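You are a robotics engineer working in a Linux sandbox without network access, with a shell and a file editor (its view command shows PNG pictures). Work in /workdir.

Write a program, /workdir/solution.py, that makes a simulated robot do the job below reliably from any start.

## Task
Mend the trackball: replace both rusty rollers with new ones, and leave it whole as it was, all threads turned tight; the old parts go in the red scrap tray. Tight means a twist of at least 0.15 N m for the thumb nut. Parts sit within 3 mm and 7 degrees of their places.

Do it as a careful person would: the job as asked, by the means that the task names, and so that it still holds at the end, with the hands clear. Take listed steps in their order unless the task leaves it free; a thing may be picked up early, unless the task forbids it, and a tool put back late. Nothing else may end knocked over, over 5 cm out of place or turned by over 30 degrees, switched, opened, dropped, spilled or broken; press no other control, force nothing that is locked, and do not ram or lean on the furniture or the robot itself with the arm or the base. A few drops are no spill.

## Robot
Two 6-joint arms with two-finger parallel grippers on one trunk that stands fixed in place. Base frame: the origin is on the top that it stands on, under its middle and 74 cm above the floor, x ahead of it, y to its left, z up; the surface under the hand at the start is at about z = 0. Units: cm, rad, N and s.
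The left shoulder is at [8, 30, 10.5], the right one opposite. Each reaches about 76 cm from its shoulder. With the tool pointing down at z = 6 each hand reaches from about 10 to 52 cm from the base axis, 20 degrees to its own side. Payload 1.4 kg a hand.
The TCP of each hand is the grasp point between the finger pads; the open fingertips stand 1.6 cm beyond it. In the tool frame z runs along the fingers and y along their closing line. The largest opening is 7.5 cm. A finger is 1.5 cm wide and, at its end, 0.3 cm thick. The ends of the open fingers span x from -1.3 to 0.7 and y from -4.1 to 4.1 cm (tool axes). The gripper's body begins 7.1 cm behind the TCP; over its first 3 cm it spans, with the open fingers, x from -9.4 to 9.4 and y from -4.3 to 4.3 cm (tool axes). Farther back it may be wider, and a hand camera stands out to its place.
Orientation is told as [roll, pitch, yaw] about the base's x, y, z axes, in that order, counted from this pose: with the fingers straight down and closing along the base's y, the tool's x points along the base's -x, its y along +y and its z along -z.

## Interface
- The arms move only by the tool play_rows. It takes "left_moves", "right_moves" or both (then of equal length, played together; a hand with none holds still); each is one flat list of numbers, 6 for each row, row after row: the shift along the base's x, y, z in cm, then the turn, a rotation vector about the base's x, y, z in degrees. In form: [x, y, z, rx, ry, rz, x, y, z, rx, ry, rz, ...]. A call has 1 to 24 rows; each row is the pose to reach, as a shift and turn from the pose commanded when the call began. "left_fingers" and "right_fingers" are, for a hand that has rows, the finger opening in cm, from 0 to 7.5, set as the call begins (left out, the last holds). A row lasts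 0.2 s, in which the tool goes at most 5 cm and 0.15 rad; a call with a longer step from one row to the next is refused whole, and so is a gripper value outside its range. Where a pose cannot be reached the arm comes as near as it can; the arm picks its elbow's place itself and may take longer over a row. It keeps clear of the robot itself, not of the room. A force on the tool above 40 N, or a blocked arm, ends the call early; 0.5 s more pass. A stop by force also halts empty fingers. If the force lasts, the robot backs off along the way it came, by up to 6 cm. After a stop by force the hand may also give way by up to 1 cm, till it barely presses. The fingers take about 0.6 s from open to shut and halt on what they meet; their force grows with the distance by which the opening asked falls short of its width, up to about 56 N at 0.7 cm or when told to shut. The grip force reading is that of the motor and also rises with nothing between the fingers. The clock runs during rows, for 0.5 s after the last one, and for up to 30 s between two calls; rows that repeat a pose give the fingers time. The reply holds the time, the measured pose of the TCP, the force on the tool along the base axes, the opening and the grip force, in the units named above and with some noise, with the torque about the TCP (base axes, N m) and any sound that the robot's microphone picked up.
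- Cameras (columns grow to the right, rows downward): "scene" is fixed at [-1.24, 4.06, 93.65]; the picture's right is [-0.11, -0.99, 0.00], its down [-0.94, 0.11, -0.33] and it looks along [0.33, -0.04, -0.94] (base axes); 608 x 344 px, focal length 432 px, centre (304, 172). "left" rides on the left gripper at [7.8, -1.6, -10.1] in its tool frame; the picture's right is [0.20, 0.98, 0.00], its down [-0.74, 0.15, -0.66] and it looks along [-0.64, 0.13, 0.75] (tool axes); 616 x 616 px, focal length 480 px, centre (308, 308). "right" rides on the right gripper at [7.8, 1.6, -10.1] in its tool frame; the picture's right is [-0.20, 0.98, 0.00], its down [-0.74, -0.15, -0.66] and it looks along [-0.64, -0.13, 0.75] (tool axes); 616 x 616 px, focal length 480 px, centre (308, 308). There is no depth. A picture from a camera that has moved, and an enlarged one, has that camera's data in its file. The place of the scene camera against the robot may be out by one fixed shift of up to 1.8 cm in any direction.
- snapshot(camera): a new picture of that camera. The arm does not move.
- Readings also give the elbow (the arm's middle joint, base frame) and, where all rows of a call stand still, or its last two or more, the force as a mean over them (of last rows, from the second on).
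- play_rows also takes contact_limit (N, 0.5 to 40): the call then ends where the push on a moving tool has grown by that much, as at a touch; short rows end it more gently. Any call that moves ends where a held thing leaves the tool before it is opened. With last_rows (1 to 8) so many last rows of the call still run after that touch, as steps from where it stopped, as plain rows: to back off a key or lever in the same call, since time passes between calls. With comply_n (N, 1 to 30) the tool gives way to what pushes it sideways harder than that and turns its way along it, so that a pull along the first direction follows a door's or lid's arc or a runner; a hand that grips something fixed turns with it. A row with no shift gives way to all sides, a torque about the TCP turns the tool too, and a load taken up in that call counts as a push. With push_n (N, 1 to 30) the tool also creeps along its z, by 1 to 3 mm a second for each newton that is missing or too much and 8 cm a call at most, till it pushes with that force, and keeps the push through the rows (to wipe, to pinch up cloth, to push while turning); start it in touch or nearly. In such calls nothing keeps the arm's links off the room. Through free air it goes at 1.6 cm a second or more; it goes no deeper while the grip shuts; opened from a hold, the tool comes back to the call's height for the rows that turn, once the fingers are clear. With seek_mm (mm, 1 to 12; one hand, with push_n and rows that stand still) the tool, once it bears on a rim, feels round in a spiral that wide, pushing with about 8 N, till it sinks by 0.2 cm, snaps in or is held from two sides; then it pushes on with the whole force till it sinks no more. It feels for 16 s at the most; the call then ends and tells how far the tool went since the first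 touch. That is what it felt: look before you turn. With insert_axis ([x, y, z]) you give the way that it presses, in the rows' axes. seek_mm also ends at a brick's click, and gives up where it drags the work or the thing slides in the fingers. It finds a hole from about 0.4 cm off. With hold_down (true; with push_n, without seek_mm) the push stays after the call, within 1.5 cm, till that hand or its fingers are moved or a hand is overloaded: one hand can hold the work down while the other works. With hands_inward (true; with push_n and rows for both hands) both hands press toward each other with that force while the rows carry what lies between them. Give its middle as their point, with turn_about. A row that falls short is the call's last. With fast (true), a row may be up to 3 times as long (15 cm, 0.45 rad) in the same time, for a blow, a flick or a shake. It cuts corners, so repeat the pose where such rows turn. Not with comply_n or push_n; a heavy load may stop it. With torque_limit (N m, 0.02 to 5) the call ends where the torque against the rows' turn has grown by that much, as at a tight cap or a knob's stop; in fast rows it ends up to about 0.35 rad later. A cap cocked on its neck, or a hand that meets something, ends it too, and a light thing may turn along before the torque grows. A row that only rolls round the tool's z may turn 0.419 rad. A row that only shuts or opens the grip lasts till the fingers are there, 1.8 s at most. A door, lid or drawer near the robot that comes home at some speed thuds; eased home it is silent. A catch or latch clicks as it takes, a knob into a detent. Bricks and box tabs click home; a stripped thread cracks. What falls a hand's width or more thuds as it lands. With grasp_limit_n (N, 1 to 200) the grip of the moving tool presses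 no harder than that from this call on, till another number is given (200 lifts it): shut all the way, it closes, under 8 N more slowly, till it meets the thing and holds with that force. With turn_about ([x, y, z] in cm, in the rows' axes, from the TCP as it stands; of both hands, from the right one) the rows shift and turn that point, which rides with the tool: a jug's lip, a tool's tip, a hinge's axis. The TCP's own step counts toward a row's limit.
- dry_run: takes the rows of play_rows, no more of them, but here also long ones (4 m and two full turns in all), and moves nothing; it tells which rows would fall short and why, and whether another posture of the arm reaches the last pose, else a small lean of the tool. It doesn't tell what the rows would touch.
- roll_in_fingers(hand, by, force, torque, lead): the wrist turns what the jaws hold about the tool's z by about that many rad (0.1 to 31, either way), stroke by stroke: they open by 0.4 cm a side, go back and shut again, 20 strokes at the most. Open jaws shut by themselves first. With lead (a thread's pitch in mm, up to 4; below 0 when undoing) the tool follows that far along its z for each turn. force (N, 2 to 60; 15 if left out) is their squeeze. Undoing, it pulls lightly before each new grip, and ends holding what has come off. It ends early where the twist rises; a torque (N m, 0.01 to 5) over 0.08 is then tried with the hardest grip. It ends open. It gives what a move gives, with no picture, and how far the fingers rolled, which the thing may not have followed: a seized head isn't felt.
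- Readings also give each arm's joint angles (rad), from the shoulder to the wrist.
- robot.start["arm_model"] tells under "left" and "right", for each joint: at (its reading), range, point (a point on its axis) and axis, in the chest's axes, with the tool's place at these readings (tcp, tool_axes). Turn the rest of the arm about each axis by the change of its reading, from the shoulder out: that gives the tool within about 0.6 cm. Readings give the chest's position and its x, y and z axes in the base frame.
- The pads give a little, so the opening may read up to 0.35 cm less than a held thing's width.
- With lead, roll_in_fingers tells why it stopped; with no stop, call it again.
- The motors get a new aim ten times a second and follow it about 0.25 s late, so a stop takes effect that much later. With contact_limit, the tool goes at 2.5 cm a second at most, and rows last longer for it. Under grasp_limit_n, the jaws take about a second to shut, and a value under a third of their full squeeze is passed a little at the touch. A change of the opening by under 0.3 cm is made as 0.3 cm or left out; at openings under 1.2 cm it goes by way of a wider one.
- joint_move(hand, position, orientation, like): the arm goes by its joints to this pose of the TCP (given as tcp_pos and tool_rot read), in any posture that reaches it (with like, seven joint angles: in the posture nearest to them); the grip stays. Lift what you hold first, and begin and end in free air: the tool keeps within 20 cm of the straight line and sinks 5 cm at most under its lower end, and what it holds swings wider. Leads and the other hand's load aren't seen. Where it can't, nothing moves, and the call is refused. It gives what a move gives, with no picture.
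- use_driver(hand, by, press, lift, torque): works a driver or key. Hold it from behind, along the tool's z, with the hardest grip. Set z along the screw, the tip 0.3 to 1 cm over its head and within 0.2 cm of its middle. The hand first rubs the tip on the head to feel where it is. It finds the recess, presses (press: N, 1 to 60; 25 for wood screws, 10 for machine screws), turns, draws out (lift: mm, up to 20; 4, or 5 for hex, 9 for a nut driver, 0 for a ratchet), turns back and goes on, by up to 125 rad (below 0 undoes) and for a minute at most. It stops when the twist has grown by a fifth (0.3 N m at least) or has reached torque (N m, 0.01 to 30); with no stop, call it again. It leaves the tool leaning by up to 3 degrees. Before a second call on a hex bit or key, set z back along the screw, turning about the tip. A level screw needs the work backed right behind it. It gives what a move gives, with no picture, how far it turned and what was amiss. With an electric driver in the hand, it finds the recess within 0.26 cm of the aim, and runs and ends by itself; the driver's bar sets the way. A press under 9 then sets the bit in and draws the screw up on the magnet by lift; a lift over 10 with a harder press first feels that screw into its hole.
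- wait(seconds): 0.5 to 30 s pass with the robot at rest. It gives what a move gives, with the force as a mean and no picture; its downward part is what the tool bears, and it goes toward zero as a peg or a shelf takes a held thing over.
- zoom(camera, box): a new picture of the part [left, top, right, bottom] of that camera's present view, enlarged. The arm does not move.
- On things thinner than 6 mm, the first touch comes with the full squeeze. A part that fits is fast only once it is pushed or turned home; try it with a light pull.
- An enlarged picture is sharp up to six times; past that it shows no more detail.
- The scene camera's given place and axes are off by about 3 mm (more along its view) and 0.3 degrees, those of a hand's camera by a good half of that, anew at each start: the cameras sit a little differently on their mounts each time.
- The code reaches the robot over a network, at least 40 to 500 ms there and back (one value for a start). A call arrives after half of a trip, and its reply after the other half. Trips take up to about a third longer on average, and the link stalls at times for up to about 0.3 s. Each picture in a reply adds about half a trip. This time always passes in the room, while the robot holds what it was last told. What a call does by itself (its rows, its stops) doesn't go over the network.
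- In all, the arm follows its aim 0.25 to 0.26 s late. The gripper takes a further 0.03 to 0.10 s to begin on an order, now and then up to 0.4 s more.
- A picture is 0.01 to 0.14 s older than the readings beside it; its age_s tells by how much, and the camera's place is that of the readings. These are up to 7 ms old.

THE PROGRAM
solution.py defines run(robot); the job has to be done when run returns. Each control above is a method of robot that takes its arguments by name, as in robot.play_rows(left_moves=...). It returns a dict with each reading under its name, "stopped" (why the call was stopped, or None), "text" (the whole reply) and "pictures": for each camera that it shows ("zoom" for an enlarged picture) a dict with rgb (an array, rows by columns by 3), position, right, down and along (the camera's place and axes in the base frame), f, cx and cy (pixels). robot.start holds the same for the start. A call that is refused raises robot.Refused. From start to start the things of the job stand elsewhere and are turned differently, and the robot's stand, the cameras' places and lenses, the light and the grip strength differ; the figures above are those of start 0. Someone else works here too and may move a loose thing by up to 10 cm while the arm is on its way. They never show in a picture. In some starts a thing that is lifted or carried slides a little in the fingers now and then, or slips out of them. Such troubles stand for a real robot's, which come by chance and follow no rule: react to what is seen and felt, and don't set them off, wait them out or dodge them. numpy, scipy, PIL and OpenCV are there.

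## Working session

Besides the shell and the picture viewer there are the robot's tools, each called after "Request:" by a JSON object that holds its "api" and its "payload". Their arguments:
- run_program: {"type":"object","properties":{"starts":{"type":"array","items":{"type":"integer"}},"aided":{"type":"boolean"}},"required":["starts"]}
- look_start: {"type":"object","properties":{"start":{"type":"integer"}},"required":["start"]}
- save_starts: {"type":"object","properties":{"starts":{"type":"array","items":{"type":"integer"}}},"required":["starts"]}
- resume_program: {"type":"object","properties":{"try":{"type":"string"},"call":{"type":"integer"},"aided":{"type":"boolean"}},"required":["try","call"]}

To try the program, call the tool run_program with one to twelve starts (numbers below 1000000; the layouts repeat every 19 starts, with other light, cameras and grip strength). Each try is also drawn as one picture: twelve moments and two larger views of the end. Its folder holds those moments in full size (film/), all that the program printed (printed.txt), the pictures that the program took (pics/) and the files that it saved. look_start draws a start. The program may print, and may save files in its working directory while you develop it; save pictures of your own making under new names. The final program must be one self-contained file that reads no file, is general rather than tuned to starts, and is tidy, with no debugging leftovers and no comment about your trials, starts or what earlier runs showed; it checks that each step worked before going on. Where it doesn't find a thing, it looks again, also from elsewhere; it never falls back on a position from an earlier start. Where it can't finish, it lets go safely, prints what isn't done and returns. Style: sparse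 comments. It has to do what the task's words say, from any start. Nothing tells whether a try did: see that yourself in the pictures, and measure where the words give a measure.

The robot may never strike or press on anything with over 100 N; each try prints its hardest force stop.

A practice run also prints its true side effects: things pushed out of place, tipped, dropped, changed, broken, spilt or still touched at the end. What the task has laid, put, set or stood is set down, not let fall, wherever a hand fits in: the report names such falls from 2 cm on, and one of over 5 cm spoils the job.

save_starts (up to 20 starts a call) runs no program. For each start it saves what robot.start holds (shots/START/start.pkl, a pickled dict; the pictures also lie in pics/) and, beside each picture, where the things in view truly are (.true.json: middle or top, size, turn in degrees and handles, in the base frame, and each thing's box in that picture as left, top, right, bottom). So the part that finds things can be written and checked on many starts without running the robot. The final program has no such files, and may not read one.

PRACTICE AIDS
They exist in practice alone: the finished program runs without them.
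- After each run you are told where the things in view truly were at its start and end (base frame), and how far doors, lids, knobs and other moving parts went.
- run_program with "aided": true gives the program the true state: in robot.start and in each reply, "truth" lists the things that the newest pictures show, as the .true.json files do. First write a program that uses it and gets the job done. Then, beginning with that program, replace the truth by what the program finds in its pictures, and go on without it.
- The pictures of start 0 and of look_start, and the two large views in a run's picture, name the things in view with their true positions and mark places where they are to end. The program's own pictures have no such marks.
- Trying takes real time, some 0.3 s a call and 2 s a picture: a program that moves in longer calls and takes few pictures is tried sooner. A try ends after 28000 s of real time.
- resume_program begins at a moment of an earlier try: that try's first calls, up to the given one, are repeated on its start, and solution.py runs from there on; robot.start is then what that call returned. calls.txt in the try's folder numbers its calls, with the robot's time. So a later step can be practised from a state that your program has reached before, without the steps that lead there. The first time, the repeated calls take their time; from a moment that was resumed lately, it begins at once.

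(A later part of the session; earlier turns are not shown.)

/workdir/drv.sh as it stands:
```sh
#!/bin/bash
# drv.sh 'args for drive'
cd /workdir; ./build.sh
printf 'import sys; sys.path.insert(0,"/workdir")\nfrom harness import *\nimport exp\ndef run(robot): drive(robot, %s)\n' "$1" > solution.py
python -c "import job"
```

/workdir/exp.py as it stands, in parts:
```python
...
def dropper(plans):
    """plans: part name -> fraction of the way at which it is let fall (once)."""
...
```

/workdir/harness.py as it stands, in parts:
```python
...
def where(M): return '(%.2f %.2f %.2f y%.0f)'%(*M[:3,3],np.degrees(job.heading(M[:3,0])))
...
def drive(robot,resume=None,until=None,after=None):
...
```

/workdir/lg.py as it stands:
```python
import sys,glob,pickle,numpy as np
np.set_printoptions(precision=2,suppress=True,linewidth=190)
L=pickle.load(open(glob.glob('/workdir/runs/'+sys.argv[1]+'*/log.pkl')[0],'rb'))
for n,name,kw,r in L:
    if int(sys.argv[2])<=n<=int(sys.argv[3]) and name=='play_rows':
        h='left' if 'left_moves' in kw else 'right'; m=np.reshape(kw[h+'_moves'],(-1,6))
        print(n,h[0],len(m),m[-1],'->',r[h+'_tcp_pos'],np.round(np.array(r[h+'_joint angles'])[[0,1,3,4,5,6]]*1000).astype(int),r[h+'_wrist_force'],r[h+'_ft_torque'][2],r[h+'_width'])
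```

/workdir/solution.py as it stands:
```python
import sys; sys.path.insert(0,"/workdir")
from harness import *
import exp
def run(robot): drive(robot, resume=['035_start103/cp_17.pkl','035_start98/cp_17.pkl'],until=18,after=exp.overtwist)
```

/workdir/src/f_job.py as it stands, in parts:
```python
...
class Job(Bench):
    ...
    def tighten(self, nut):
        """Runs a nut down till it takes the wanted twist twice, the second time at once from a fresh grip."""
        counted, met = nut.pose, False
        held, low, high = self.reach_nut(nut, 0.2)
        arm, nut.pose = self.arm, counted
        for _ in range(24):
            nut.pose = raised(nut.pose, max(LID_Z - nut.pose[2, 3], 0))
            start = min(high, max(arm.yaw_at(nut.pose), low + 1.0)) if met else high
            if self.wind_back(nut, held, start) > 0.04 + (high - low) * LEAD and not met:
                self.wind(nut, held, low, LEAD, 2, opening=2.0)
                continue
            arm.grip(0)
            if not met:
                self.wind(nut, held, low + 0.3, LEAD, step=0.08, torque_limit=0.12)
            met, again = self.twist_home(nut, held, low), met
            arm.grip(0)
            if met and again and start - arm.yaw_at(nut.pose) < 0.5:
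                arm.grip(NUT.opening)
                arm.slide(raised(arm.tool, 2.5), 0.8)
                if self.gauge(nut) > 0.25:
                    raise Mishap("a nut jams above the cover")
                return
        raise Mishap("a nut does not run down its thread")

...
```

Request:
{"api": "resume_program", "payload": {"try": "035_start103", "call": 590}}

```text
start 103: the program ran to its end; ended at 1007 s after 174 calls; force stops 0; side effects: none; picture: runs/037_start103/film.png
truly, at the start (base frame, cm): new roller middle [18.4, -20.9, 2.4], turned -141.0 degrees; new roller middle [18.3, 6.4, 2.4], turned -130.0 degrees; ball middle [31.3, 7.6, 4.9], turned -90.0 degrees; trackball cover middle [31.3, 7.6, 5.7], turned -90.0 degrees; thumb nut middle [26.3, 12.6, 6.9], turned -90.0 degrees; thumb nut middle [36.3, 2.6, 6.9], turned -90.0 degrees; red scrap tray top [38.0, -13.7, 1.8], turned 101.0 degrees; scrap tray middle [38.0, -13.7, 2.7], turned -79.0 degrees; trackball base middle [31.3, 7.6, 4.2], turned -90.0 degrees; trackball project board middle [31.3, 7.6, 1.6], turned -90.0 degrees; monitor plug middle [30.1, 55.3, 0.6], turned -90.0 degrees; trackball leaflet middle [57.1, 4.4, 13.3], turned -90.0 degrees
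truly, at the end (base frame, cm): ball middle [31.3, 7.6, 4.9], turned -44.0 degrees; trackball cover middle [31.3, 7.6, 5.7], turned -91.0 degrees; thumb nut middle [26.5, 12.7, 6.9], turned 75.0 degrees; thumb nut middle [36.2, 2.5, 6.9], turned 15.0 degrees; rusty roller middle [38.3, -16.7, 2.9], turned -171.0 degrees; rusty roller middle [37.6, -10.9, 2.9], turned -169.0 degrees; red scrap tray top [38.0, -13.7, 1.8], turned 101.0 degrees; monitor plug middle [30.1, 55.3, 0.6], turned -90.0 degrees; patch lead middle [20.5, 57.5, 0.3]; scrap tray middle [38.0, -13.7, 2.7], turned -79.0 degrees; trackball base middle [31.3, 7.6, 4.2], turned -92.0 degrees; trackball project board middle [31.3, 7.6, 1.6], turned -90.0 degrees
035_start103/cp_17.pkl
[0.58, 0.65, 0.73, 0.72, 0.71, 0.9, 0.69, 0.64, 0.55, 0.43, 0.79, 0.91, 1.06, 0.97, 1.06, 1.12, 1.23, 1.22, 1.34, 1.09, 1.03, 0.96, 0.82, 0.67] 129]
right_elbow: [4.19, -29.81, 36.6]
left joints allow a turn about the tool's z of: [2.094, -2.094]
chest position: [0.01, 0.0, 10.5]
chest axes: [[1.0, 0.0, 0.0], [0.0, 1.0, 0.0], [0.0, 0.0, 1.0]]
end step 18 calls 764 sim 1007 wall 410 cpu 14
```

Request:
{"api": "resume_program", "payload": {"try": "035_start98", "call": 568}}

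```text
start 98: the program ran to its end; ended at 1177 s after 187 calls; force stops 0; side effects: none; picture: runs/038_start98/film.png
truly, at the start (base frame, cm): new roller middle [23.8, 1.6, 2.4], turned 78.0 degrees; new roller middle [25.5, -26.7, 2.4], turned -58.0 degrees; ball middle [36.3, 2.6, 4.9], turned -90.0 degrees; trackball cover middle [36.3, 2.6, 5.7], turned -90.0 degrees; thumb nut middle [31.3, 7.6, 6.9], turned -90.0 degrees; thumb nut middle [41.3, -2.4, 6.9], turned -90.0 degrees; red scrap tray top [44.8, -20.4, 1.8], turned 90.0 degrees; scrap tray middle [44.8, -20.4, 2.7], turned -90.0 degrees; monitor plug middle [35.1, 50.3, 0.6], turned -90.0 degrees; monitor plug middle [35.1, 54.5, 0.6], turned -90.0 degrees; trackball base middle [36.3, 2.6, 4.2], turned -90.0 degrees; patch lead middle [25.5, 52.5, 0.3]; trackball project board middle [36.3, 2.6, 1.6], turned -90.0 degrees; phono plug middle [34.8, 57.3, 0.6], turned -90.0 degrees; trackball leaflet middle [62.4, 3.5, 13.3], turned -91.0 degrees; phono plug middle [34.8, 61.5, 0.6], turned -90.0 degrees
truly, at the end (base frame, cm): ball middle [36.3, 2.6, 4.9], turned -91.0 degrees; trackball cover middle [36.3, 2.6, 5.7], turned -91.0 degrees; thumb nut middle [31.4, 7.7, 6.9], turned 119.0 degrees; thumb nut middle [41.2, -2.5, 6.9], turned 4.0 degrees; rusty roller middle [44.7, -23.4, 2.8], turned -180.0 degrees; rusty roller middle [44.8, -17.7, 2.8], turned 180.0 degrees; red scrap tray top [44.8, -20.4, 1.8], turned 90.0 degrees; patch lead middle [25.5, 59.4, 0.3]; scrap tray middle [44.8, -20.4, 2.7], turned -90.0 degrees; trackball base middle [36.3, 2.6, 4.2], turned -91.0 degrees; trackball project board middle [36.3, 2.6, 1.6], turned -90.0 degrees
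035_start98/cp_17.pkl
[0.6, 0.58, 0.65, 0.57, 0.41, 0.3, -0.03, 0.17, 0.48, 0.75, 0.75, 0.76, 0.79, 0.68, 0.54, -0.01, 0.02, 0.07, 0.08, 0.07, 0.07, 0.03, 0.06, 0.0] 9]
right_elbow: [22.5, -17.79, 29.3]
right joints allow a turn about the tool's z of: [1.571, -2.618]
chest position: [-0.0, 0.0, 10.53]
chest axes: [[1.0, 0.0, 0.0], [0.0, 1.0, 0.0], [0.0, 0.0, 1.0]]
end step 18 calls 755 sim 1177 wall 488 cpu 13
```

```bash
cd /workdir && for r in 037_start103 038_start98; do echo $r; grep -E "^#(6[6-9][0-9]|7[0-9][0-9]) " runs/$r/trace.txt | grep -v "settle" | cut -c1-230 | tail -32; done; python lg.py 038_start98 726 755 | cut -c1-170
```

```text
037_start103
#660   gauge 0.500 -> 0.417 case 0.69/102[-0.04 0.08 -0.18 0.3 0.3 0.1] ar -
#666    wind -3.78 [0.04 -0.03 -0.08 0.2 0.3 1.6] F[0.8, -2.0, 1.1] T[-0.28, -0.24, 0.04] w2.34 g26
#670    wind -3.77 [0.10 0.06 -0.12 0.3 0.0 1.7] F[4.8, -6.1, 0.1] T[-0.12, -0.11, 0.07] w2.30 g25
#676    wind -3.78 [0.03 -0.02 0.04 -0.0 0.0 1.2] F[4.1, -4.1, 1.9] T[-0.15, 0.14, 0.1] w2.22 g15
#680    wind -3.78 [0.04 0.06 -0.13 0.3 0.1 1.3] F[1.1, -2.8, 1.0] T[-0.19, -0.04, 0.05] w2.26 g20
#684    wind -3.79 [-0.04 -0.01 -0.16 0.2 0.3 1.0] F[5.1, -7.1, 1.2] T[0.17, 0.1, 0.11] w2.31 g21
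#688    wind -3.78 [0.06 0.02 -0.20 0.4 -0.1 1.4] F[2.1, -0.5, 1.6] T[-0.33, -0.12, 0.09] w2.35 g26
#694    wind -3.77 [-0.02 0.01 -0.12 0.2 0.3 1.6] F[1.1, -1.1, 1.0] T[-0.31, -0.14, 0.05] w2.31 g25
#697    grip (0,) (4.79 -5.22 8.21 y65 l0) F[-2.2, 1.1, 0.2] T[0.01, -0.32, -0.02] w2.24 g54
#699    wind -3.48 [-0.10 -0.11 -0.07 0.4 -0.1 1.5] F[2.3, -3.7, 0.6] T[-0.16, -0.42, 0.06] w2.18 g53
#703    twist_home False [0.13, 0.05, 0.06, 0.06] (5.18 -4.86 8.20 y-151 l0) F[1.1, -1.5, -0.4] T[-0.25, -0.4, 0.06] w2.18 g53
#704    grip (0,) (5.19 -4.89 8.19 y-151 l0) F[1.2, -1.7, -0.3] T[-0.27, -0.35, -0.07] w2.18 g53
#710    grip (0,) (4.80 -5.16 8.21 y65 l0) F[-0.9, 1.8, 0.5] T[-0.25, -0.15, -0.05] w2.25 g53
#711 !! play_rows stopped in row 12 (left hand): the torque grew by the amount asked; the commanded pose is now the measured one stopped in row 12 (left hand): the torque grew by the amount asked; the commanded pose is now the mea
#711    wind -0.83 [0.05 -0.08 -0.07 0.0 0.1 153.2] F[4.0, -2.1, 2.4] T[-0.07, -0.15, -0.14] w2.24 g53
#716    twist_home True [0.22, 0.28, 0.37, 0.44, 0.45] (4.76 -5.10 8.18 y-2 l0) F[-4.8, 5.3, 0.1] T[0.17, 0.07, 0.45] w2.24 g53
#717    grip (0,) (4.82 -5.11 8.19 y-1 l0) F[-0.2, 1.2, 0.8] T[0.0, 0.01, 0.01] w2.24 g52
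#721    grip (0,) (4.85 -4.98 8.06 y-0 l0) F[0.3, -0.9, 1.1] T[0.15, -0.14, -0.09] w2.24 g53
#724    twist_home True [0.41, 0.5, 0.64] (4.78 -5.10 8.07 y-9 l0) F[1.3, -1.9, 0.5] T[0.17, -0.21, 0.64] w2.24 g53
#725    grip (0,) (4.79 -5.09 8.05 y-9 l0) F[-1.3, 0.6, -0.6] T[-0.11, -0.15, 0.0] w2.24 g53
#726    grip (3.7,) (4.82 -5.04 8.06 y-9 l0) F[-0.7, 1.1, -0.2] T[-0.04, -0.02, -0.06] w3.73 g0
#728   gauge 0.010 -> -0.114 case 0.72/130[0.02 0.01 -0.08 0.1 0.0 -0.0] ar -
#728 CHECKPOINT 18 t=968
#729   travel left (4.76 -4.96 10.90 y-42 l0) 4.4s
#730   gauge -0.114 -> -0.111 case 0.76/106[-0.02 0.06 0.01 0.1 0.0 0.0] ar -
#736    grip (0,) (4.80 -5.26 7.99 y66 l0) F[-0.2, 1.0, 0.6] T[-0.22, -0.31, -0.01] w2.34 g53
#761    grip (0,) (4.79 -5.20 8.09 y-39 l0) F[3.9, -4.7, 1.6] T[0.05, 0.1, -0.04] w2.31 g53
#762    grip (3.7,) (4.81 -5.19 8.04 y-39 l0) F[3.7, -4.7, 1.6] T[0.07, 0.06, -0.02] w3.71 g0
#764   travel left (-6.23 32.28 14.97 y0 l2) 4.3s
038_start98
#664    wind -2.59 [0.03 -0.20 0.10 -0.1 -0.2 0.2] F[7.1, 4.9, 2.6] T[0.13, -0.15, 0.08] w2.35 g24
#670    wind -2.60 [0.25 -0.43 -0.08 -0.5 -0.4 -0.0] F[-1.3, -0.9, -0.7] T[0.0, -0.1, 0.08] w2.28 g17
#675    wind -2.60 [0.11 -0.26 -0.15 -0.2 0.1 -0.1] F[11.0, 8.2, 2.6] T[-0.1, 0.17, 0.08] w2.21 g15
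#681    wind -2.59 [0.02 -0.21 0.08 -0.3 -0.1 0.3] F[7.4, 5.1, 3.2] T[0.2, -0.02, 0.05] w2.33 g23
#685    wind -2.60 [0.00 -0.23 -0.12 -0.3 0.4 0.2] F[1.4, -0.2, 0.2] T[0.15, -0.09, 0.06] w2.33 g24
#690    grip (0,) (5.09 -5.25 8.19 y112 l9) F[-5.3, -4.6, -0.3] T[0.0, -0.34, 0.09] w2.18 g60
#692    wind -2.29 [0.10 -0.22 -0.05 -0.4 -0.4 0.4] F[6.1, 3.8, 2.8] T[0.06, -0.01, 0.09] w2.16 g60
#695    twist_home False [0.07, 0.11, 0.08] (4.78 -4.98 8.18 y-32 l9) F[6.6, 3.6, 1.6] T[0.08, 0.02, 0.08] w2.16 g60
#696    grip (0,) (4.85 -5.05 8.16 y-33 l9) F[6.1, 3.4, 2.8] T[0.01, -0.04, 0.0] w2.16 g60
#700    grip (0,) (5.10 -5.23 8.14 y112 l9) F[1.9, 1.4, -1.0] T[-0.01, 0.0, -0.01] w2.23 g60
#701 !! play_rows stopped in row 10 (right hand): the torque grew by the amount asked; the commanded pose is now the measured one stopped in row 10 (right hand): the torque grew by the amount asked; the commanded pose is now the m
#701    wind -0.72 [0.13 -0.08 -0.10 -0.1 0.2 90.8] F[0.1, 0.1, 1.4] T[0.08, 0.27, -0.11] w2.16 g60
#707    twist_home True [0.22, 0.34, 0.36, 0.37, 0.44, 0.52] (5.01 -5.31 8.15 y47 l9) F[5.4, 4.1, 1.0] T[-0.13, 0.1, 0.52] w2.16 g60
#708    grip (0,) (5.00 -5.28 8.12 y47 l9) F[1.6, 1.6, 0.7] T[0.03, 0.16, -0.14] w2.16 g60
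#711    grip (0,) (4.90 -5.22 8.08 y48 l9) F[2.1, 1.2, 0.9] T[-0.11, -0.11, -0.04] w2.16 g60
#713    twist_home True [0.44, 0.59] (5.00 -5.32 8.12 y43 l9) F[0.9, 0.3, -1.4] T[0.06, 0.09, 0.59] w2.16 g60
#714    grip (0,) (4.95 -5.26 8.09 y43 l9) F[-5.6, -3.9, 0.5] T[0.0, -0.1, -0.09] w2.16 g60
#715    grip (3.7,) (4.96 -5.27 8.10 y43 l9) F[-3.3, -3.1, -1.9] T[-0.02, -0.05, -0.06] w3.67 g0
#717   gauge 0.013 -> -0.069 case 0.69/241[-0.05 0.11 -0.04 0.1 0.1 -0.1] ar 0.67/126[-0.00 0.01 0.01 -0.1 -0.1 0.1]
#717 CHECKPOINT 18 t=1129
#718   travel right (4.97 -5.08 10.44 y38 l9) 3.7s
#719   gauge -0.069 -> -0.076 case 0.69/233[-0.07 0.10 -0.04 0.1 0.1 0.1] ar 0.65/127[-0.00 0.00 0.01 -0.0 -0.1 0.1]
#727    grip (0,) (5.10 -5.21 8.17 y118 l10) F[1.3, 1.7, 0.5] T[0.04, -0.15, -0.1] w2.28 g60
#743 !! play_rows stopped in row 1 (right hand): the held thing left the tool; the commanded pose is now the measured one stopped in row 1 (right hand): the held thing left the tool; the commanded pose is now the measured one
#752    grip (0,) (6.47 -4.36 8.19 y8 l13) F[3.4, 3.0, 1.6] T[-0.01, -0.03, -0.07] w0.00 g46
#753    grip (3.7,) (6.55 -4.04 8.22 y8 l13) F[2.0, 1.3, 1.4] T[0.06, -0.07, -0.03] w3.70 g0
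#755   travel right (-11.56 -36.23 15.07 y1 l1) 4.0s
726 r 1 [-0.7  -0.55 -0.52 -1.37  1.83 -0.18] -> [41.37, -2.7, 8.2] [  691   768   916  1449  1407 -1363] [-2.9, -2.3, -0.6] -0.02 3.67
727 r 2 [ 0.4   0.18  0.35  0.62 -0.83  0.99] -> [41.44, -2.73, 8.14] [  691   768   918  1447  1408 -1365] [1.3, 1.7, 0.5] -0.1 2.28
728 r 1 [-0.05  0.04  0.31 -0.49 -1.29 -4.85] -> [41.36, -2.66, 8.13] [  695   768   920  1442  1415 -1339] [6.7, 2.5, 1.8] 0.6 2.28
729 r 1 [ 0.41  0.09 -0.78 -0.34  0.33 -4.85] -> [41.45, -2.73, 8.07] [  693   771   915  1433  1421 -1267] [-12.4, -9.8, -0.5] 0.58 2.28
730 r 1 [-0.01 -0.   -0.   -0.03 -0.08 -4.6 ] -> [41.4, -2.65, 8.12] [  695   778   901  1429  1424 -1190] [5.0, 1.9, 2.6] 0.65 2.3
731 r 1 [-0.19 -0.41  0.78  0.31 -0.46 -4.85] -> [41.43, -2.75, 8.11] [  691   773   913  1407  1433 -1098] [0.3, -1.9, -0.9] 0.57 2.3
732 r 1 [ 0.29  0.24 -0.79 -0.34  0.34 -4.6 ] -> [41.48, -2.67, 8.06] [  691   780   901  1400  1442 -1012] [-7.2, -5.7, 0.2] 0.41 2.3
733 r 1 [-0.31 -0.24  0.78  0.31 -0.46 -4.59] -> [41.47, -2.64, 8.14] [ 689  778  902 1384 1449 -922] [8.3, 6.5, 2.2] 0.3 2.28
734 r 1 [ 0.29  0.25 -0.79 -0.34  0.34 -4.59] -> [41.52, -2.51, 8.04] [ 688  784  895 1370 1457 -813] [-11.3, -6.5, 1.1] -0.03 2.18
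735 r 1 [-0.31 -0.24  0.78  0.31 -0.46 -4.59] -> [41.52, -2.49, 8.1] [ 688  782  897 1360 1466 -757] [5.1, 4.0, 1.4] 0.17 2.16
736 r 1 [ 0.02  0.04 -0.77 -0.86  0.94 -4.59] -> [41.52, -2.5, 8.06] [ 686  784  895 1354 1475 -703] [-4.9, -3.2, -0.1] 0.48 2.14
737 r 1 [-0.01  0.01 -0.   -0.08 -0.11 -4.59] -> [41.52, -2.51, 8.05] [ 684  787  890 1353 1482 -649] [-10.4, -7.6, 0.6] 0.75 2.16
738 r 1 [ 0.3   0.26  1.3   1.58 -2.03 -4.59] -> [41.56, -2.5, 8.12] [ 682  785  890 1344 1491 -578] [1.7, 0.5, -0.6] 0.75 2.16
739 r 1 [-0.33 -0.24 -1.3  -1.58  1.94 -4.59] -> [41.57, -2.49, 8.06] [ 679  789  887 1340 1499 -510] [-6.7, -5.9, -1.2] 0.76 2.16
740 r 1 [-0.04 -0.01  0.77  0.77 -1.11 -4.59] -> [41.61, -2.44, 8.08] [ 677  787  888 1330 1511 -426] [-1.9, -3.4, -0.8] 0.79 2.18
741 r 1 [ 0.02  0.04 -0.77 -0.85  0.95 -4.59] -> [41.68, -2.38, 8.04] [ 674  792  881 1325 1524 -337] [-9.1, -7.9, -0.3] 0.68 2.21
742 r 1 [-0.31 -0.22  0.78  0.25 -0.5  -4.59] -> [41.76, -2.35, 8.12] [ 670  791  881 1316 1538 -251] [10.3, 9.3, 3.8] 0.54 2.21
743 r 1 [-0.01  0.02 -0.   -0.05 -0.09 -4.59] -> [42.71, -1.33, 8.11] [ 668  792  881 1258 1538 -183] [0.0, 0.1, -0.5] -0.01 0.0
744 r 1 [-1.55 -1.71  0.44 -3.01  3.21 -9.97] -> [42.52, -1.69, 8.17] [ 661  789  883 1269 1566  -38] [11.2, 9.5, 2.1] 0.02 0.0
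745 r 1 [-0.03 -0.   -0.65 -0.61  0.59 -4.58] -> [42.54, -1.73, 8.12] [ 656  791  883 1269 1574   40] [4.9, 2.9, -1.1] 0.07 0.0
746 r 1 [-0.22  0.35  0.64  0.46 -0.8  -4.07] -> [42.5, -1.67, 8.17] [ 658  787  887 1267 1595  117] [9.9, 7.5, 2.4] 0.08 0.0
747 r 1 [ 0.18 -0.35 -1.29 -1.17  1.26 -5.09] -> [42.58, -1.81, 8.07] [ 651  787  890 1265 1607  194] [4.4, 3.1, 3.2] 0.07 0.0
748 r 1 [ 0.12  0.61  0.5   0.63 -1.12 -4.06] -> [42.5, -1.63, 8.12] [ 653  787  890 1269 1620  264] [5.0, 3.6, 2.0] 0.07 0.0
749 r 1 [-0.06 -0.53  0.78  0.25 -0.51 -5.09] -> [42.63, -1.85, 8.08] [ 644  780  902 1264 1630  349] [-1.2, 0.1, -3.0] 0.03 0.0
750 r 1 [ 0.06  0.56 -0.79 -0.38  0.31 -4.07] -> [42.58, -1.74, 8.1] [ 646  785  890 1278 1646  419] [-1.1, -1.3, -2.9] 0.06 0.0
751 r 1 [-0.06 -0.53  0.78  0.24 -0.51 -5.09] -> [42.7, -1.93, 8.11] [ 637  778  902 1276 1653  499] [10.0, 7.4, 2.2] 0.0 0.0
752 r 2 [ 1.6   1.   -0.35  2.4  -3.13  0.58] -> [42.87, -1.83, 8.08] [ 637  780  901 1267 1651  497] [3.4, 3.0, 1.6] -0.07 0.0
753 r 2 [ 0.17  0.1  -0.03  0.27 -0.37  0.05] -> [42.95, -1.51, 8.1] [ 635  780  901 1258 1639  499] [2.0, 1.3, 1.4] -0.03 3.7
754 r 8 [0.1  0.32 2.61 0.62 0.6  0.04] -> [42.69, -1.7, 10.96] [ 634  819  719 1415 1632  497] [-7.5, -5.4, -4.7] -0.04 3.7
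755 r 16 [-18.41 -31.45   4.32  -2.35  11.23  -7.25] -> [24.67, -33.3, 14.94] [-141 -136 1855 1431 1569 -147] [3.3, 0.7, 2.2] -0.02 3.7
```

```bash
cd /workdir && sed -i 's/self.reach_nut(nut, 0.2)/self.reach_nut(nut, 0.25)/' src/f_job.py && cat >> exp.py <<'EOF'
def nutdrop(robot):
    rng=np.random.default_rng(int(abs(robot.start['left_tcp_pos'][0]*1e3+robot.start['right_tcp_pos'][2]*1e5)))
    f=rng.uniform(0.15,0.9); dropper({'thumb nut':f})
    def after(j):
        r=robot.snapshot(camera=j.arm.hand); r2=robot.snapshot(camera='scene')
        print('f %.2f'%f,{(tuple(t['centre']),t['tilt']) for t in r['truth']+r2['truth'] if t['name']=='thumb nut'},where(j.nuts[1].pose),j.nuts[1].lost)
    drive(robot,until=7,after=after)
EOF
./drv.sh "" && sed -i 's/def run(robot): drive(robot, )/def run(robot): exp.nutdrop(robot)/' solution.py && cat solution.py
```

```text
import sys; sys.path.insert(0,"/workdir")
from harness import *
import exp
def run(robot): exp.nutdrop(robot)
```

Request:
{"api": "run_program", "payload": {"starts": [38,39,40,41,42,43,44,45,46,47], "aided": true}}

```text
start 38: the program ran to its end; ended at 178 s after 112 calls; force stops 0; side effects: none; picture: runs/039_start38/film.png
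truly, at the start (base frame, cm): new roller middle [26.2, 14.1, 2.4], turned 5.0 degrees; new roller middle [34.4, -24.6, 2.4], turned -56.0 degrees; ball middle [36.3, 2.6, 4.9], turned -90.0 degrees; trackball cover middle [36.3, 2.6, 5.7], turned -90.0 degrees; thumb nut middle [31.3, 7.6, 6.9], turned -90.0 degrees; thumb nut middle [41.3, -2.4, 6.9], turned -90.0 degrees; red scrap tray top [22.2, -24.5, 1.8], turned 132.0 degrees; scrap tray middle [22.2, -24.5, 2.7], turned -48.0 degrees; trackball base middle [36.3, 2.6, 4.2], turned -90.0 degrees; trackball project board middle [36.3, 2.6, 1.6], turned -90.0 degrees; trackball leaflet middle [61.3, 2.6, 13.3], turned -90.0 degrees
truly, at the end (base frame, cm): new roller middle [26.2, 14.1, 2.5], turned 5.0 degrees; new roller middle [34.4, -24.6, 2.5], turned -56.0 degrees; ball middle [36.3, 2.6, 4.9], turned -90.0 degrees; trackball cover middle [36.3, 2.6, 5.7], turned -90.0 degrees; thumb nut middle [31.3, 7.6, 6.9], turned -90.0 degrees; thumb nut middle [45.5, -11.8, 2.0], turned -141.0 degrees; rusty roller middle [39.7, 1.8, 3.6], turned -90.0 degrees; red scrap tray top [22.2, -24.5, 1.8], turned 132.0 degrees; trackball base middle [36.3, 2.6, 4.2], turned -90.0 degrees; trackball project board middle [36.3, 2.6, 1.6], turned -90.0 degrees; trackball leaflet middle [61.3, 2.6, 13.3], turned -90.0 degrees; scrap tray middle [22.2, -24.5, 2.7], turned -48.0 degrees
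#105 Mishap: the arm was stopped on its way
f 0.21 {((45.5, -11.8, 2.0), 180), ((31.3, 7.6, 6.9), 0)} (9.06 -14.39 1.20 y0) False
end step 7 calls 110 sim 176 wall 320 cpu 23

start 39: the program ran to its end; ended at 263 s after 163 calls; force stops 0; side effects: none; picture: runs/039_start39/film.png
truly, at the start (base frame, cm): new roller middle [21.3, -19.5, 2.5], turned -147.0 degrees; new roller middle [19.0, 0.2, 2.4], turned -11.0 degrees; ball middle [31.3, 7.6, 4.9], turned -90.0 degrees; trackball cover middle [31.3, 7.6, 5.7], turned -90.0 degrees; thumb nut middle [26.3, 12.6, 6.9], turned -90.0 degrees; thumb nut middle [36.3, 2.6, 6.9], turned -90.0 degrees; red scrap tray top [39.8, -15.4, 1.8], turned 90.0 degrees; scrap tray middle [39.8, -15.4, 2.7], turned -90.0 degrees; trackball base middle [31.3, 7.6, 4.2], turned -90.0 degrees; trackball project board middle [31.3, 7.6, 1.6], turned -90.0 degrees; trackball leaflet middle [57.1, 9.7, 13.3], turned -90.0 degrees; patch lead middle [20.5, 57.5, 0.3]; phono plug middle [29.8, 66.5, 0.6], turned -90.0 degrees; patch lead middle [20.5, 64.4, 0.3]
truly, at the end (base frame, cm): new roller middle [21.3, -19.5, 2.5], turned -147.0 degrees; new roller middle [19.0, 0.2, 2.4], turned -11.0 degrees; ball middle [31.3, 7.6, 4.9], turned -90.0 degrees; trackball cover middle [31.3, 7.6, 5.7], turned -90.0 degrees; thumb nut middle [26.3, 12.6, 6.9], turned -90.0 degrees; thumb nut middle [35.5, -0.6, 2.0], turned -122.0 degrees; rusty roller middle [34.7, 6.8, 3.6], turned -90.0 degrees; red scrap tray top [39.8, -15.4, 1.8], turned 90.0 degrees; monitor plug middle [30.1, 55.3, 0.6], turned -90.0 degrees; patch lead middle [20.5, 57.5, 0.3]; monitor plug middle [30.1, 59.5, 0.6], turned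 -90.0 degrees; scrap tray middle [39.8, -15.4, 2.7], turned -90.0 degrees; trackball base middle [31.3, 7.6, 4.2], turned -90.0 degrees; trackball project board middle [31.3, 7.6, 1.6], turned -90.0 degrees; trackball leaflet middle [57.1, 9.7, 13.3], turned -90.0 degrees
#107 Mishap: the arm was stopped on its way
#115 Mishap: a thumb nut is not where it was
#121 Mishap: a thumb nut is not where it was
#129 Mishap: a thumb nut is not where it was
#146 Mishap: a thumb nut is not where it was
f 0.37 {((35.5, -0.6, 2.0), 0), ((26.3, 12.6, 6.9), 0)} (8.99 40.08 0.11 y0) False
end step 7 calls 161 sim 255 wall 434 cpu 42

start 40: the program ran to its end; ended at 206 s after 130 calls; force stops 0; side effects: none; picture: runs/039_start40/film.png
truly, at the start (base frame, cm): new roller middle [41.2, 2.3, 2.4], turned 99.0 degrees; new roller middle [9.3, -5.4, 1.1], turned -143.0 degrees; ball middle [31.3, 7.6, 4.9], turned -90.0 degrees; trackball cover middle [31.3, 7.6, 5.7], turned -90.0 degrees; thumb nut middle [26.3, 12.6, 6.9], turned -90.0 degrees; thumb nut middle [36.3, 2.6, 6.9], turned -90.0 degrees; red scrap tray top [39.8, -15.4, 1.8], turned 90.0 degrees; scrap tray middle [39.8, -15.4, 2.7], turned -90.0 degrees; trackball base middle [31.3, 7.6, 4.2], turned -90.0 degrees; trackball project board middle [31.3, 7.6, 1.6], turned -90.0 degrees; trackball leaflet middle [56.8, 6.5, 13.3], turned -91.0 degrees; patch lead middle [20.5, 57.5, 0.3]; phono plug middle [29.8, 66.5, 0.6], turned -90.0 degrees; patch lead middle [20.5, 64.4, 0.3]
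truly, at the end (base frame, cm): new roller middle [41.2, 2.3, 2.5], turned 99.0 degrees; new roller middle [9.3, -5.4, 1.1], turned -143.0 degrees; ball middle [31.4, 7.6, 4.9], turned -90.0 degrees; trackball cover middle [31.3, 7.6, 5.7], turned -90.0 degrees; thumb nut middle [26.3, 12.6, 6.9], turned -90.0 degrees; thumb nut middle [29.3, -4.4, 2.0], turned -50.0 degrees; rusty roller middle [34.7, 6.9, 3.6], turned -90.0 degrees; red scrap tray top [39.8, -15.4, 1.8], turned 90.0 degrees; trackball base middle [31.3, 7.6, 4.2], turned -90.0 degrees; trackball project board middle [31.3, 7.6, 1.6], turned -90.0 degrees; scrap tray middle [39.8, -15.4, 2.7], turned -90.0 degrees; trackball leaflet middle [56.8, 6.5, 13.3], turned -91.0 degrees
#95 Mishap: the arm was stopped on its way
#103 Mishap: no hand can get at a thumb nut
f 0.56 {((29.3, -4.4, 2.0), 0), ((26.3, 12.6, 6.9), 0)} (-2.08 -11.97 1.40 y0) False
end step 7 calls 128 sim 205 wall 355 cpu 26

start 41: the program ran to its end; ended at 253 s after 123 calls; force stops 0; side effects: none; picture: runs/039_start41/film.png
truly, at the start (base frame, cm): new roller middle [23.8, 1.6, 2.4], turned 78.0 degrees; new roller middle [25.5, -26.7, 2.4], turned -58.0 degrees; ball middle [36.3, 2.6, 4.9], turned -90.0 degrees; trackball cover middle [36.3, 2.6, 5.7], turned -90.0 degrees; thumb nut middle [31.3, 7.6, 6.9], turned -90.0 degrees; thumb nut middle [41.3, -2.4, 6.9], turned -90.0 degrees; red scrap tray top [44.8, -20.4, 1.8], turned 90.0 degrees; scrap tray middle [44.8, -20.4, 2.7], turned -90.0 degrees; trackball base middle [36.3, 2.6, 4.2], turned -90.0 degrees; trackball project board middle [36.3, 2.6, 1.6], turned -90.0 degrees; trackball leaflet middle [62.4, 3.5, 13.3],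 turned -91.0 degrees
truly, at the end (base frame, cm): new roller middle [23.8, 1.6, 2.4], turned 78.0 degrees; new roller middle [25.4, -26.7, 2.4], turned -58.0 degrees; ball middle [36.3, 2.6, 4.9], turned -90.0 degrees; trackball cover middle [36.3, 2.6, 5.7], turned -90.0 degrees; thumb nut middle [31.3, 7.6, 6.9], turned -90.0 degrees; thumb nut middle [36.8, -8.6, 2.0], turned 74.0 degrees; red scrap tray top [44.8, -20.4, 1.8], turned 90.0 degrees; trackball base middle [36.3, 2.6, 4.2], turned -90.0 degrees; scrap tray middle [44.8, -20.4, 2.7], turned -90.0 degrees; trackball project board middle [36.3, 2.6, 1.6], turned -90.0 degrees; trackball leaflet middle [62.4, 3.5, 13.3], turned -91.0 degrees
#116 Mishap: the arm was stopped on its way
f 0.90 {((36.8, -8.6, 2.0), 0), ((31.3, 7.6, 6.9), 0)} (0.62 -11.18 1.38 y0) False
end step 7 calls 121 sim 249 wall 433 cpu 25

start 42: the program ran to its end; ended at 207 s after 111 calls; force stops 0; side effects: none; picture: runs/039_start42/film.png
truly, at the start (base frame, cm): new roller middle [17.3, -8.7, 2.4], turned -104.0 degrees; new roller middle [29.4, -2.6, 2.4], turned -148.0 degrees; ball middle [31.3, 7.6, 4.9], turned -90.0 degrees; trackball cover middle [31.3, 7.6, 5.7], turned -90.0 degrees; thumb nut middle [26.3, 12.6, 6.9], turned -90.0 degrees; thumb nut middle [36.3, 2.6, 6.9], turned -90.0 degrees; red scrap tray top [38.2, -14.6, 1.8], turned 99.0 degrees; scrap tray middle [38.2, -14.6, 2.7], turned -81.0 degrees; trackball base middle [31.3, 7.6, 4.2], turned -90.0 degrees; trackball project board middle [31.3, 7.6, 1.6], turned -90.0 degrees; trackball leaflet middle [57.0, 8.5, 13.3], turned -90.0 degrees; monitor plug middle [30.1, 55.3, 0.6], turned -90.0 degrees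; monitor plug middle [30.1, 59.5, 0.6], turned -90.0 degrees; patch lead middle [20.5, 57.5, 0.3]; phono plug middle [29.8, 62.3, 0.6], turned -90.0 degrees; phono plug middle [29.8, 66.5, 0.6], turned -90.0 degrees
truly, at the end (base frame, cm): new roller middle [17.3, -8.7, 2.4], turned -104.0 degrees; new roller middle [29.4, -2.6, 2.4], turned -148.0 degrees; ball middle [31.3, 7.6, 4.9], turned -90.0 degrees; trackball cover middle [31.3, 7.6, 5.7], turned -90.0 degrees; thumb nut middle [26.3, 12.6, 6.9], turned -90.0 degrees; thumb nut middle [21.9, 1.5, 2.0], turned -142.0 degrees; rusty roller middle [34.6, 6.8, 3.6], turned -90.0 degrees; red scrap tray top [38.2, -14.6, 1.8], turned 99.0 degrees; trackball base middle [31.3, 7.6, 4.2], turned -90.0 degrees; trackball project board middle [31.3, 7.6, 1.6], turned -90.0 degrees; monitor plug middle [30.1, 55.3, 0.6], turned -90.0 degrees; patch lead middle [20.5, 57.5, 0.3]; monitor plug middle [30.1, 59.5, 0.6], turned -90.0 degrees; scrap tray middle [38.2, -14.6, 2.7], turned -81.0 degrees; phono plug middle [29.8, 62.3, 0.6], turned -90.0 degrees; patch lead middle [20.5, 64.4, 0.3]
#104 Mishap: the arm was stopped on its way
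f 0.87 {((26.3, 12.6, 6.9), 0), ((21.9, 1.5, 2.0), 0)} (-9.41 -6.23 1.51 y-0) False
end step 7 calls 109 sim 204 wall 370 cpu 22

start 43: the program ran to its end; ended at 228 s after 147 calls; force stops 0; side effects: none; picture: runs/039_start43/film.png
truly, at the start (base frame, cm): new roller middle [41.6, -3.9, 2.4], turned 112.0 degrees; new roller middle [34.8, -13.5, 2.5], turned 94.0 degrees; ball middle [31.3, -2.4, 4.9], turned -90.0 degrees; trackball cover middle [31.3, -2.4, 5.7], turned -90.0 degrees; thumb nut middle [26.3, 2.6, 6.9], turned -90.0 degrees; thumb nut middle [36.3, -7.4, 6.9], turned -90.0 degrees; red scrap tray top [39.8, -25.4, 1.8], turned 90.0 degrees; scrap tray middle [39.8, -25.4, 2.7], turned -90.0 degrees; trackball base middle [31.3, -2.4, 4.2], turned -90.0 degrees; trackball project board middle [31.3, -2.4, 1.6], turned -90.0 degrees; trackball leaflet middle [56.3, -2.4, 13.3], turned -90.0 degrees
truly, at the end (base frame, cm): new roller middle [41.6, -3.9, 2.5], turned 112.0 degrees; new roller middle [40.2, -14.7, 2.5], turned 61.0 degrees; ball middle [31.3, -2.4, 4.9], turned -90.0 degrees; trackball cover middle [31.3, -2.4, 5.7], turned -90.0 degrees; thumb nut middle [26.3, 2.6, 6.9], turned -90.0 degrees; thumb nut middle [19.5, -10.8, 2.0], turned -63.0 degrees; red scrap tray top [39.8, -25.4, 1.8], turned 90.0 degrees; trackball base middle [31.3, -2.4, 4.2], turned -90.0 degrees; trackball project board middle [31.3, -2.4, 1.6], turned -90.0 degrees; scrap tray middle [39.8, -25.4, 2.7], turned -90.0 degrees; trackball leaflet middle [56.3, -2.4, 13.3], turned -90.0 degrees
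#110 Mishap: the arm was stopped on its way
f 0.63 {((26.3, 2.6, 6.9), 0), ((19.5, -10.8, 2.0), 180)} (-12.03 -8.15 1.38 y0) False
end step 7 calls 145 sim 227 wall 399 cpu 30

start 44: the program ran to its end; ended at 188 s after 111 calls; force stops 0; side effects: none; picture: runs/039_start44/film.png
truly, at the start (base frame, cm): new roller middle [18.9, 14.4, 2.4], turned 143.0 degrees; new roller middle [24.6, -14.8, 2.5], turned -76.0 degrees; ball middle [31.3, 7.6, 4.9], turned -90.0 degrees; trackball cover middle [31.3, 7.6, 5.7], turned -90.0 degrees; thumb nut middle [26.3, 12.6, 6.9], turned -90.0 degrees; thumb nut middle [36.3, 2.6, 6.9], turned -90.0 degrees; red scrap tray top [39.8, -15.4, 1.8], turned 90.0 degrees; scrap tray middle [39.8, -15.4, 2.7], turned -90.0 degrees; trackball base middle [31.3, 7.6, 4.2], turned -90.0 degrees; trackball project board middle [31.3, 7.6, 1.6], turned -90.0 degrees; trackball leaflet middle [56.7, 8.5, 13.3], turned -90.0 degrees; monitor plug middle [30.1, 55.3, 0.6], turned -90.0 degrees; monitor plug middle [30.1, 59.5, 0.6], turned -90.0 degrees; patch lead middle [20.5, 57.5, 0.3]; phono plug middle [29.8, 62.3, 0.6], turned -90.0 degrees
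truly, at the end (base frame, cm): new roller middle [24.6, -14.8, 2.5], turned -76.0 degrees; ball middle [31.3, 7.6, 4.9], turned -90.0 degrees; trackball cover middle [31.3, 7.6, 5.7], turned -90.0 degrees; thumb nut middle [32.1, -1.5, 2.0], turned -156.0 degrees; rusty roller middle [34.7, 6.9, 3.6], turned -90.0 degrees; red scrap tray top [39.8, -15.4, 1.8], turned 90.0 degrees; trackball base middle [31.3, 7.6, 4.2], turned -90.0 degrees; trackball project board middle [31.3, 7.6, 1.6], turned -90.0 degrees; scrap tray middle [39.8, -15.4, 2.7], turned -90.0 degrees; trackball leaflet middle [56.7, 8.5, 13.3], turned -90.0 degrees
#104 Mishap: the arm was stopped on its way
f 0.65 {((26.3, 12.6, 6.9), 0), ((32.1, -1.5, 2.0), 0)} (0.73 -9.05 1.39 y-0) False
end step 7 calls 109 sim 187 wall 366 cpu 36

start 45: the program ran to its end; ended at 205 s after 124 calls; force stops 0; side effects: none; picture: runs/039_start45/film.png
truly, at the start (base frame, cm): new roller middle [18.7, 6.8, 2.4], turned 152.0 degrees; new roller middle [21.2, 14.5, 2.4], turned 106.0 degrees; ball middle [31.3, 7.6, 4.9], turned -90.0 degrees; trackball cover middle [31.3, 7.6, 5.7], turned -90.0 degrees; thumb nut middle [26.3, 12.6, 6.9], turned -90.0 degrees; thumb nut middle [36.3, 2.6, 6.9], turned -90.0 degrees; red scrap tray top [39.8, -15.4, 1.8], turned 90.0 degrees; scrap tray middle [39.8, -15.4, 2.7], turned -90.0 degrees; trackball base middle [31.3, 7.6, 4.2], turned -90.0 degrees; trackball project board middle [31.3, 7.6, 1.6], turned -90.0 degrees; trackball leaflet middle [57.2, 6.4, 13.3], turned -89.0 degrees
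truly, at the end (base frame, cm): new roller middle [18.7, 6.8, 2.4], turned 152.0 degrees; new roller middle [21.2, 14.5, 2.4], turned 106.0 degrees; ball middle [31.3, 7.7, 4.9], turned -90.0 degrees; trackball cover middle [31.3, 7.6, 5.7], turned -90.0 degrees; thumb nut middle [26.3, 12.6, 6.9], turned -90.0 degrees; thumb nut middle [35.1, 1.7, 6.9], turned -93.0 degrees; rusty roller middle [34.7, 7.0, 3.6], turned -90.0 degrees; rusty roller middle [30.6, 11.0, 3.6], turned -180.0 degrees; red scrap tray top [39.8, -15.4, 1.8], turned 90.0 degrees; trackball base middle [31.3, 7.6, 4.2], turned -90.0 degrees; trackball project board middle [31.3, 7.6, 1.6], turned -90.0 degrees; scrap tray middle [39.8, -15.4, 2.7], turned -90.0 degrees; trackball leaflet middle [57.2, 6.4, 13.3], turned -89.0 degrees
#117 Mishap: the arm was stopped on its way
f 0.22 {((26.3, 12.6, 6.9), 0), ((35.1, 1.7, 6.9), 0)} (11.65 -29.91 2.82 y0) False
end step 7 calls 122 sim 203 wall 380 cpu 31

start 46: the program ran to its end; ended at 196 s after 123 calls; force stops 0; side effects: none; picture: runs/039_start46/film.png
truly, at the start (base frame, cm): new roller middle [18.4, -20.9, 2.4], turned -141.0 degrees; new roller middle [18.3, 6.4, 2.4], turned -130.0 degrees; ball middle [31.3, 7.6, 4.9], turned -90.0 degrees; trackball cover middle [31.3, 7.6, 5.7], turned -90.0 degrees; thumb nut middle [26.3, 12.6, 6.9], turned -90.0 degrees; thumb nut middle [36.3, 2.6, 6.9], turned -90.0 degrees; red scrap tray top [38.0, -13.7, 1.8], turned 101.0 degrees; scrap tray middle [38.0, -13.7, 2.7], turned -79.0 degrees; trackball base middle [31.3, 7.6, 4.2], turned -90.0 degrees; trackball project board middle [31.3, 7.6, 1.6], turned -90.0 degrees; trackball leaflet middle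 [57.1, 4.4, 13.3], turned -90.0 degrees
truly, at the end (base frame, cm): new roller middle [18.4, -20.9, 2.4], turned -141.0 degrees; new roller middle [18.3, 6.4, 2.4], turned -130.0 degrees; ball middle [31.3, 7.7, 4.9], turned -90.0 degrees; trackball cover middle [31.3, 7.6, 5.7], turned -90.0 degrees; thumb nut middle [26.3, 12.6, 6.9], turned -90.0 degrees; thumb nut middle [32.9, -5.8, 2.5], turned 162.0 degrees; red scrap tray top [38.0, -13.7, 1.8], turned 101.0 degrees; monitor plug middle [30.1, 55.3, 0.6], turned -90.0 degrees; patch lead middle [20.5, 57.5, 0.3]; monitor plug middle [30.1, 59.5, 0.6], turned -90.0 degrees; scrap tray middle [38.0, -13.7, 2.7], turned -79.0 degrees; trackball base middle [31.3, 7.6, 4.2], turned -90.0 degrees; trackball project board middle [31.3, 7.6, 1.6], turned -90.0 degrees
#105 Mishap: the arm was stopped on its way
f 0.34 {((26.3, 12.6, 6.9), 0), ((32.9, -5.8, 2.5), 90)} (1.56 -14.01 1.43 y0) False
end step 7 calls 121 sim 191 wall 344 cpu 26

start 47: the program ran to its end; ended at 231 s after 119 calls; force stops 0; side effects: none; picture: runs/039_start47/film.png
truly, at the start (base frame, cm): new roller middle [24.2, -10.1, 2.5], turned -133.0 degrees; new roller middle [17.2, 11.8, 2.2], turned -162.0 degrees; ball middle [31.3, 7.6, 4.9], turned -90.0 degrees; trackball cover middle [31.3, 7.6, 5.7], turned -90.0 degrees; thumb nut middle [26.3, 12.6, 6.9], turned -90.0 degrees; thumb nut middle [36.3, 2.6, 6.9], turned -90.0 degrees; red scrap tray top [39.8, -15.4, 1.8], turned 90.0 degrees; scrap tray middle [39.8, -15.4, 2.7], turned -90.0 degrees; trackball base middle [31.3, 7.6, 4.2], turned -90.0 degrees; trackball project board middle [31.3, 7.6, 1.6], turned -90.0 degrees; trackball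 leaflet middle [56.3, 7.6, 13.3], turned -90.0 degrees; monitor plug middle [30.1, 59.5, 0.6], turned -90.0 degrees; patch lead middle [20.5, 57.5, 0.3]; phono plug middle [29.8, 62.3, 0.6], turned -90.0 degrees; phono plug middle [29.8, 66.5, 0.6], turned -90.0 degrees; patch lead middle [20.5, 64.4, 0.3]
truly, at the end (base frame, cm): new roller middle [24.2, -10.1, 2.5], turned -133.0 degrees; new roller middle [17.2, 11.8, 2.2], turned -162.0 degrees; ball middle [31.3, 7.6, 4.9], turned -90.0 degrees; trackball cover middle [31.3, 7.6, 5.7], turned -90.0 degrees; thumb nut middle [26.3, 12.6, 6.9], turned -90.0 degrees; thumb nut middle [31.4, -3.4, 2.0], turned 178.0 degrees; rusty roller middle [34.6, 6.9, 3.6], turned -90.0 degrees; red scrap tray top [39.8, -15.4, 1.8], turned 90.0 degrees; trackball base middle [31.3, 7.6, 4.2], turned -90.0 degrees; trackball project board middle [31.3, 7.6, 1.6], turned -90.0 degrees; scrap tray middle [39.8, -15.4, 2.7], turned -90.0 degrees; trackball leaflet middle [56.3, 7.6, 13.3], turned -90.0 degrees
#112 Mishap: the arm was stopped on its way
f 0.90 {((26.3, 12.6, 6.9), 0), ((31.4, -3.4, 2.0), 0)} (0.16 -11.02 1.37 y-0) False
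end step 7 calls 117 sim 229 wall 419 cpu 26
```

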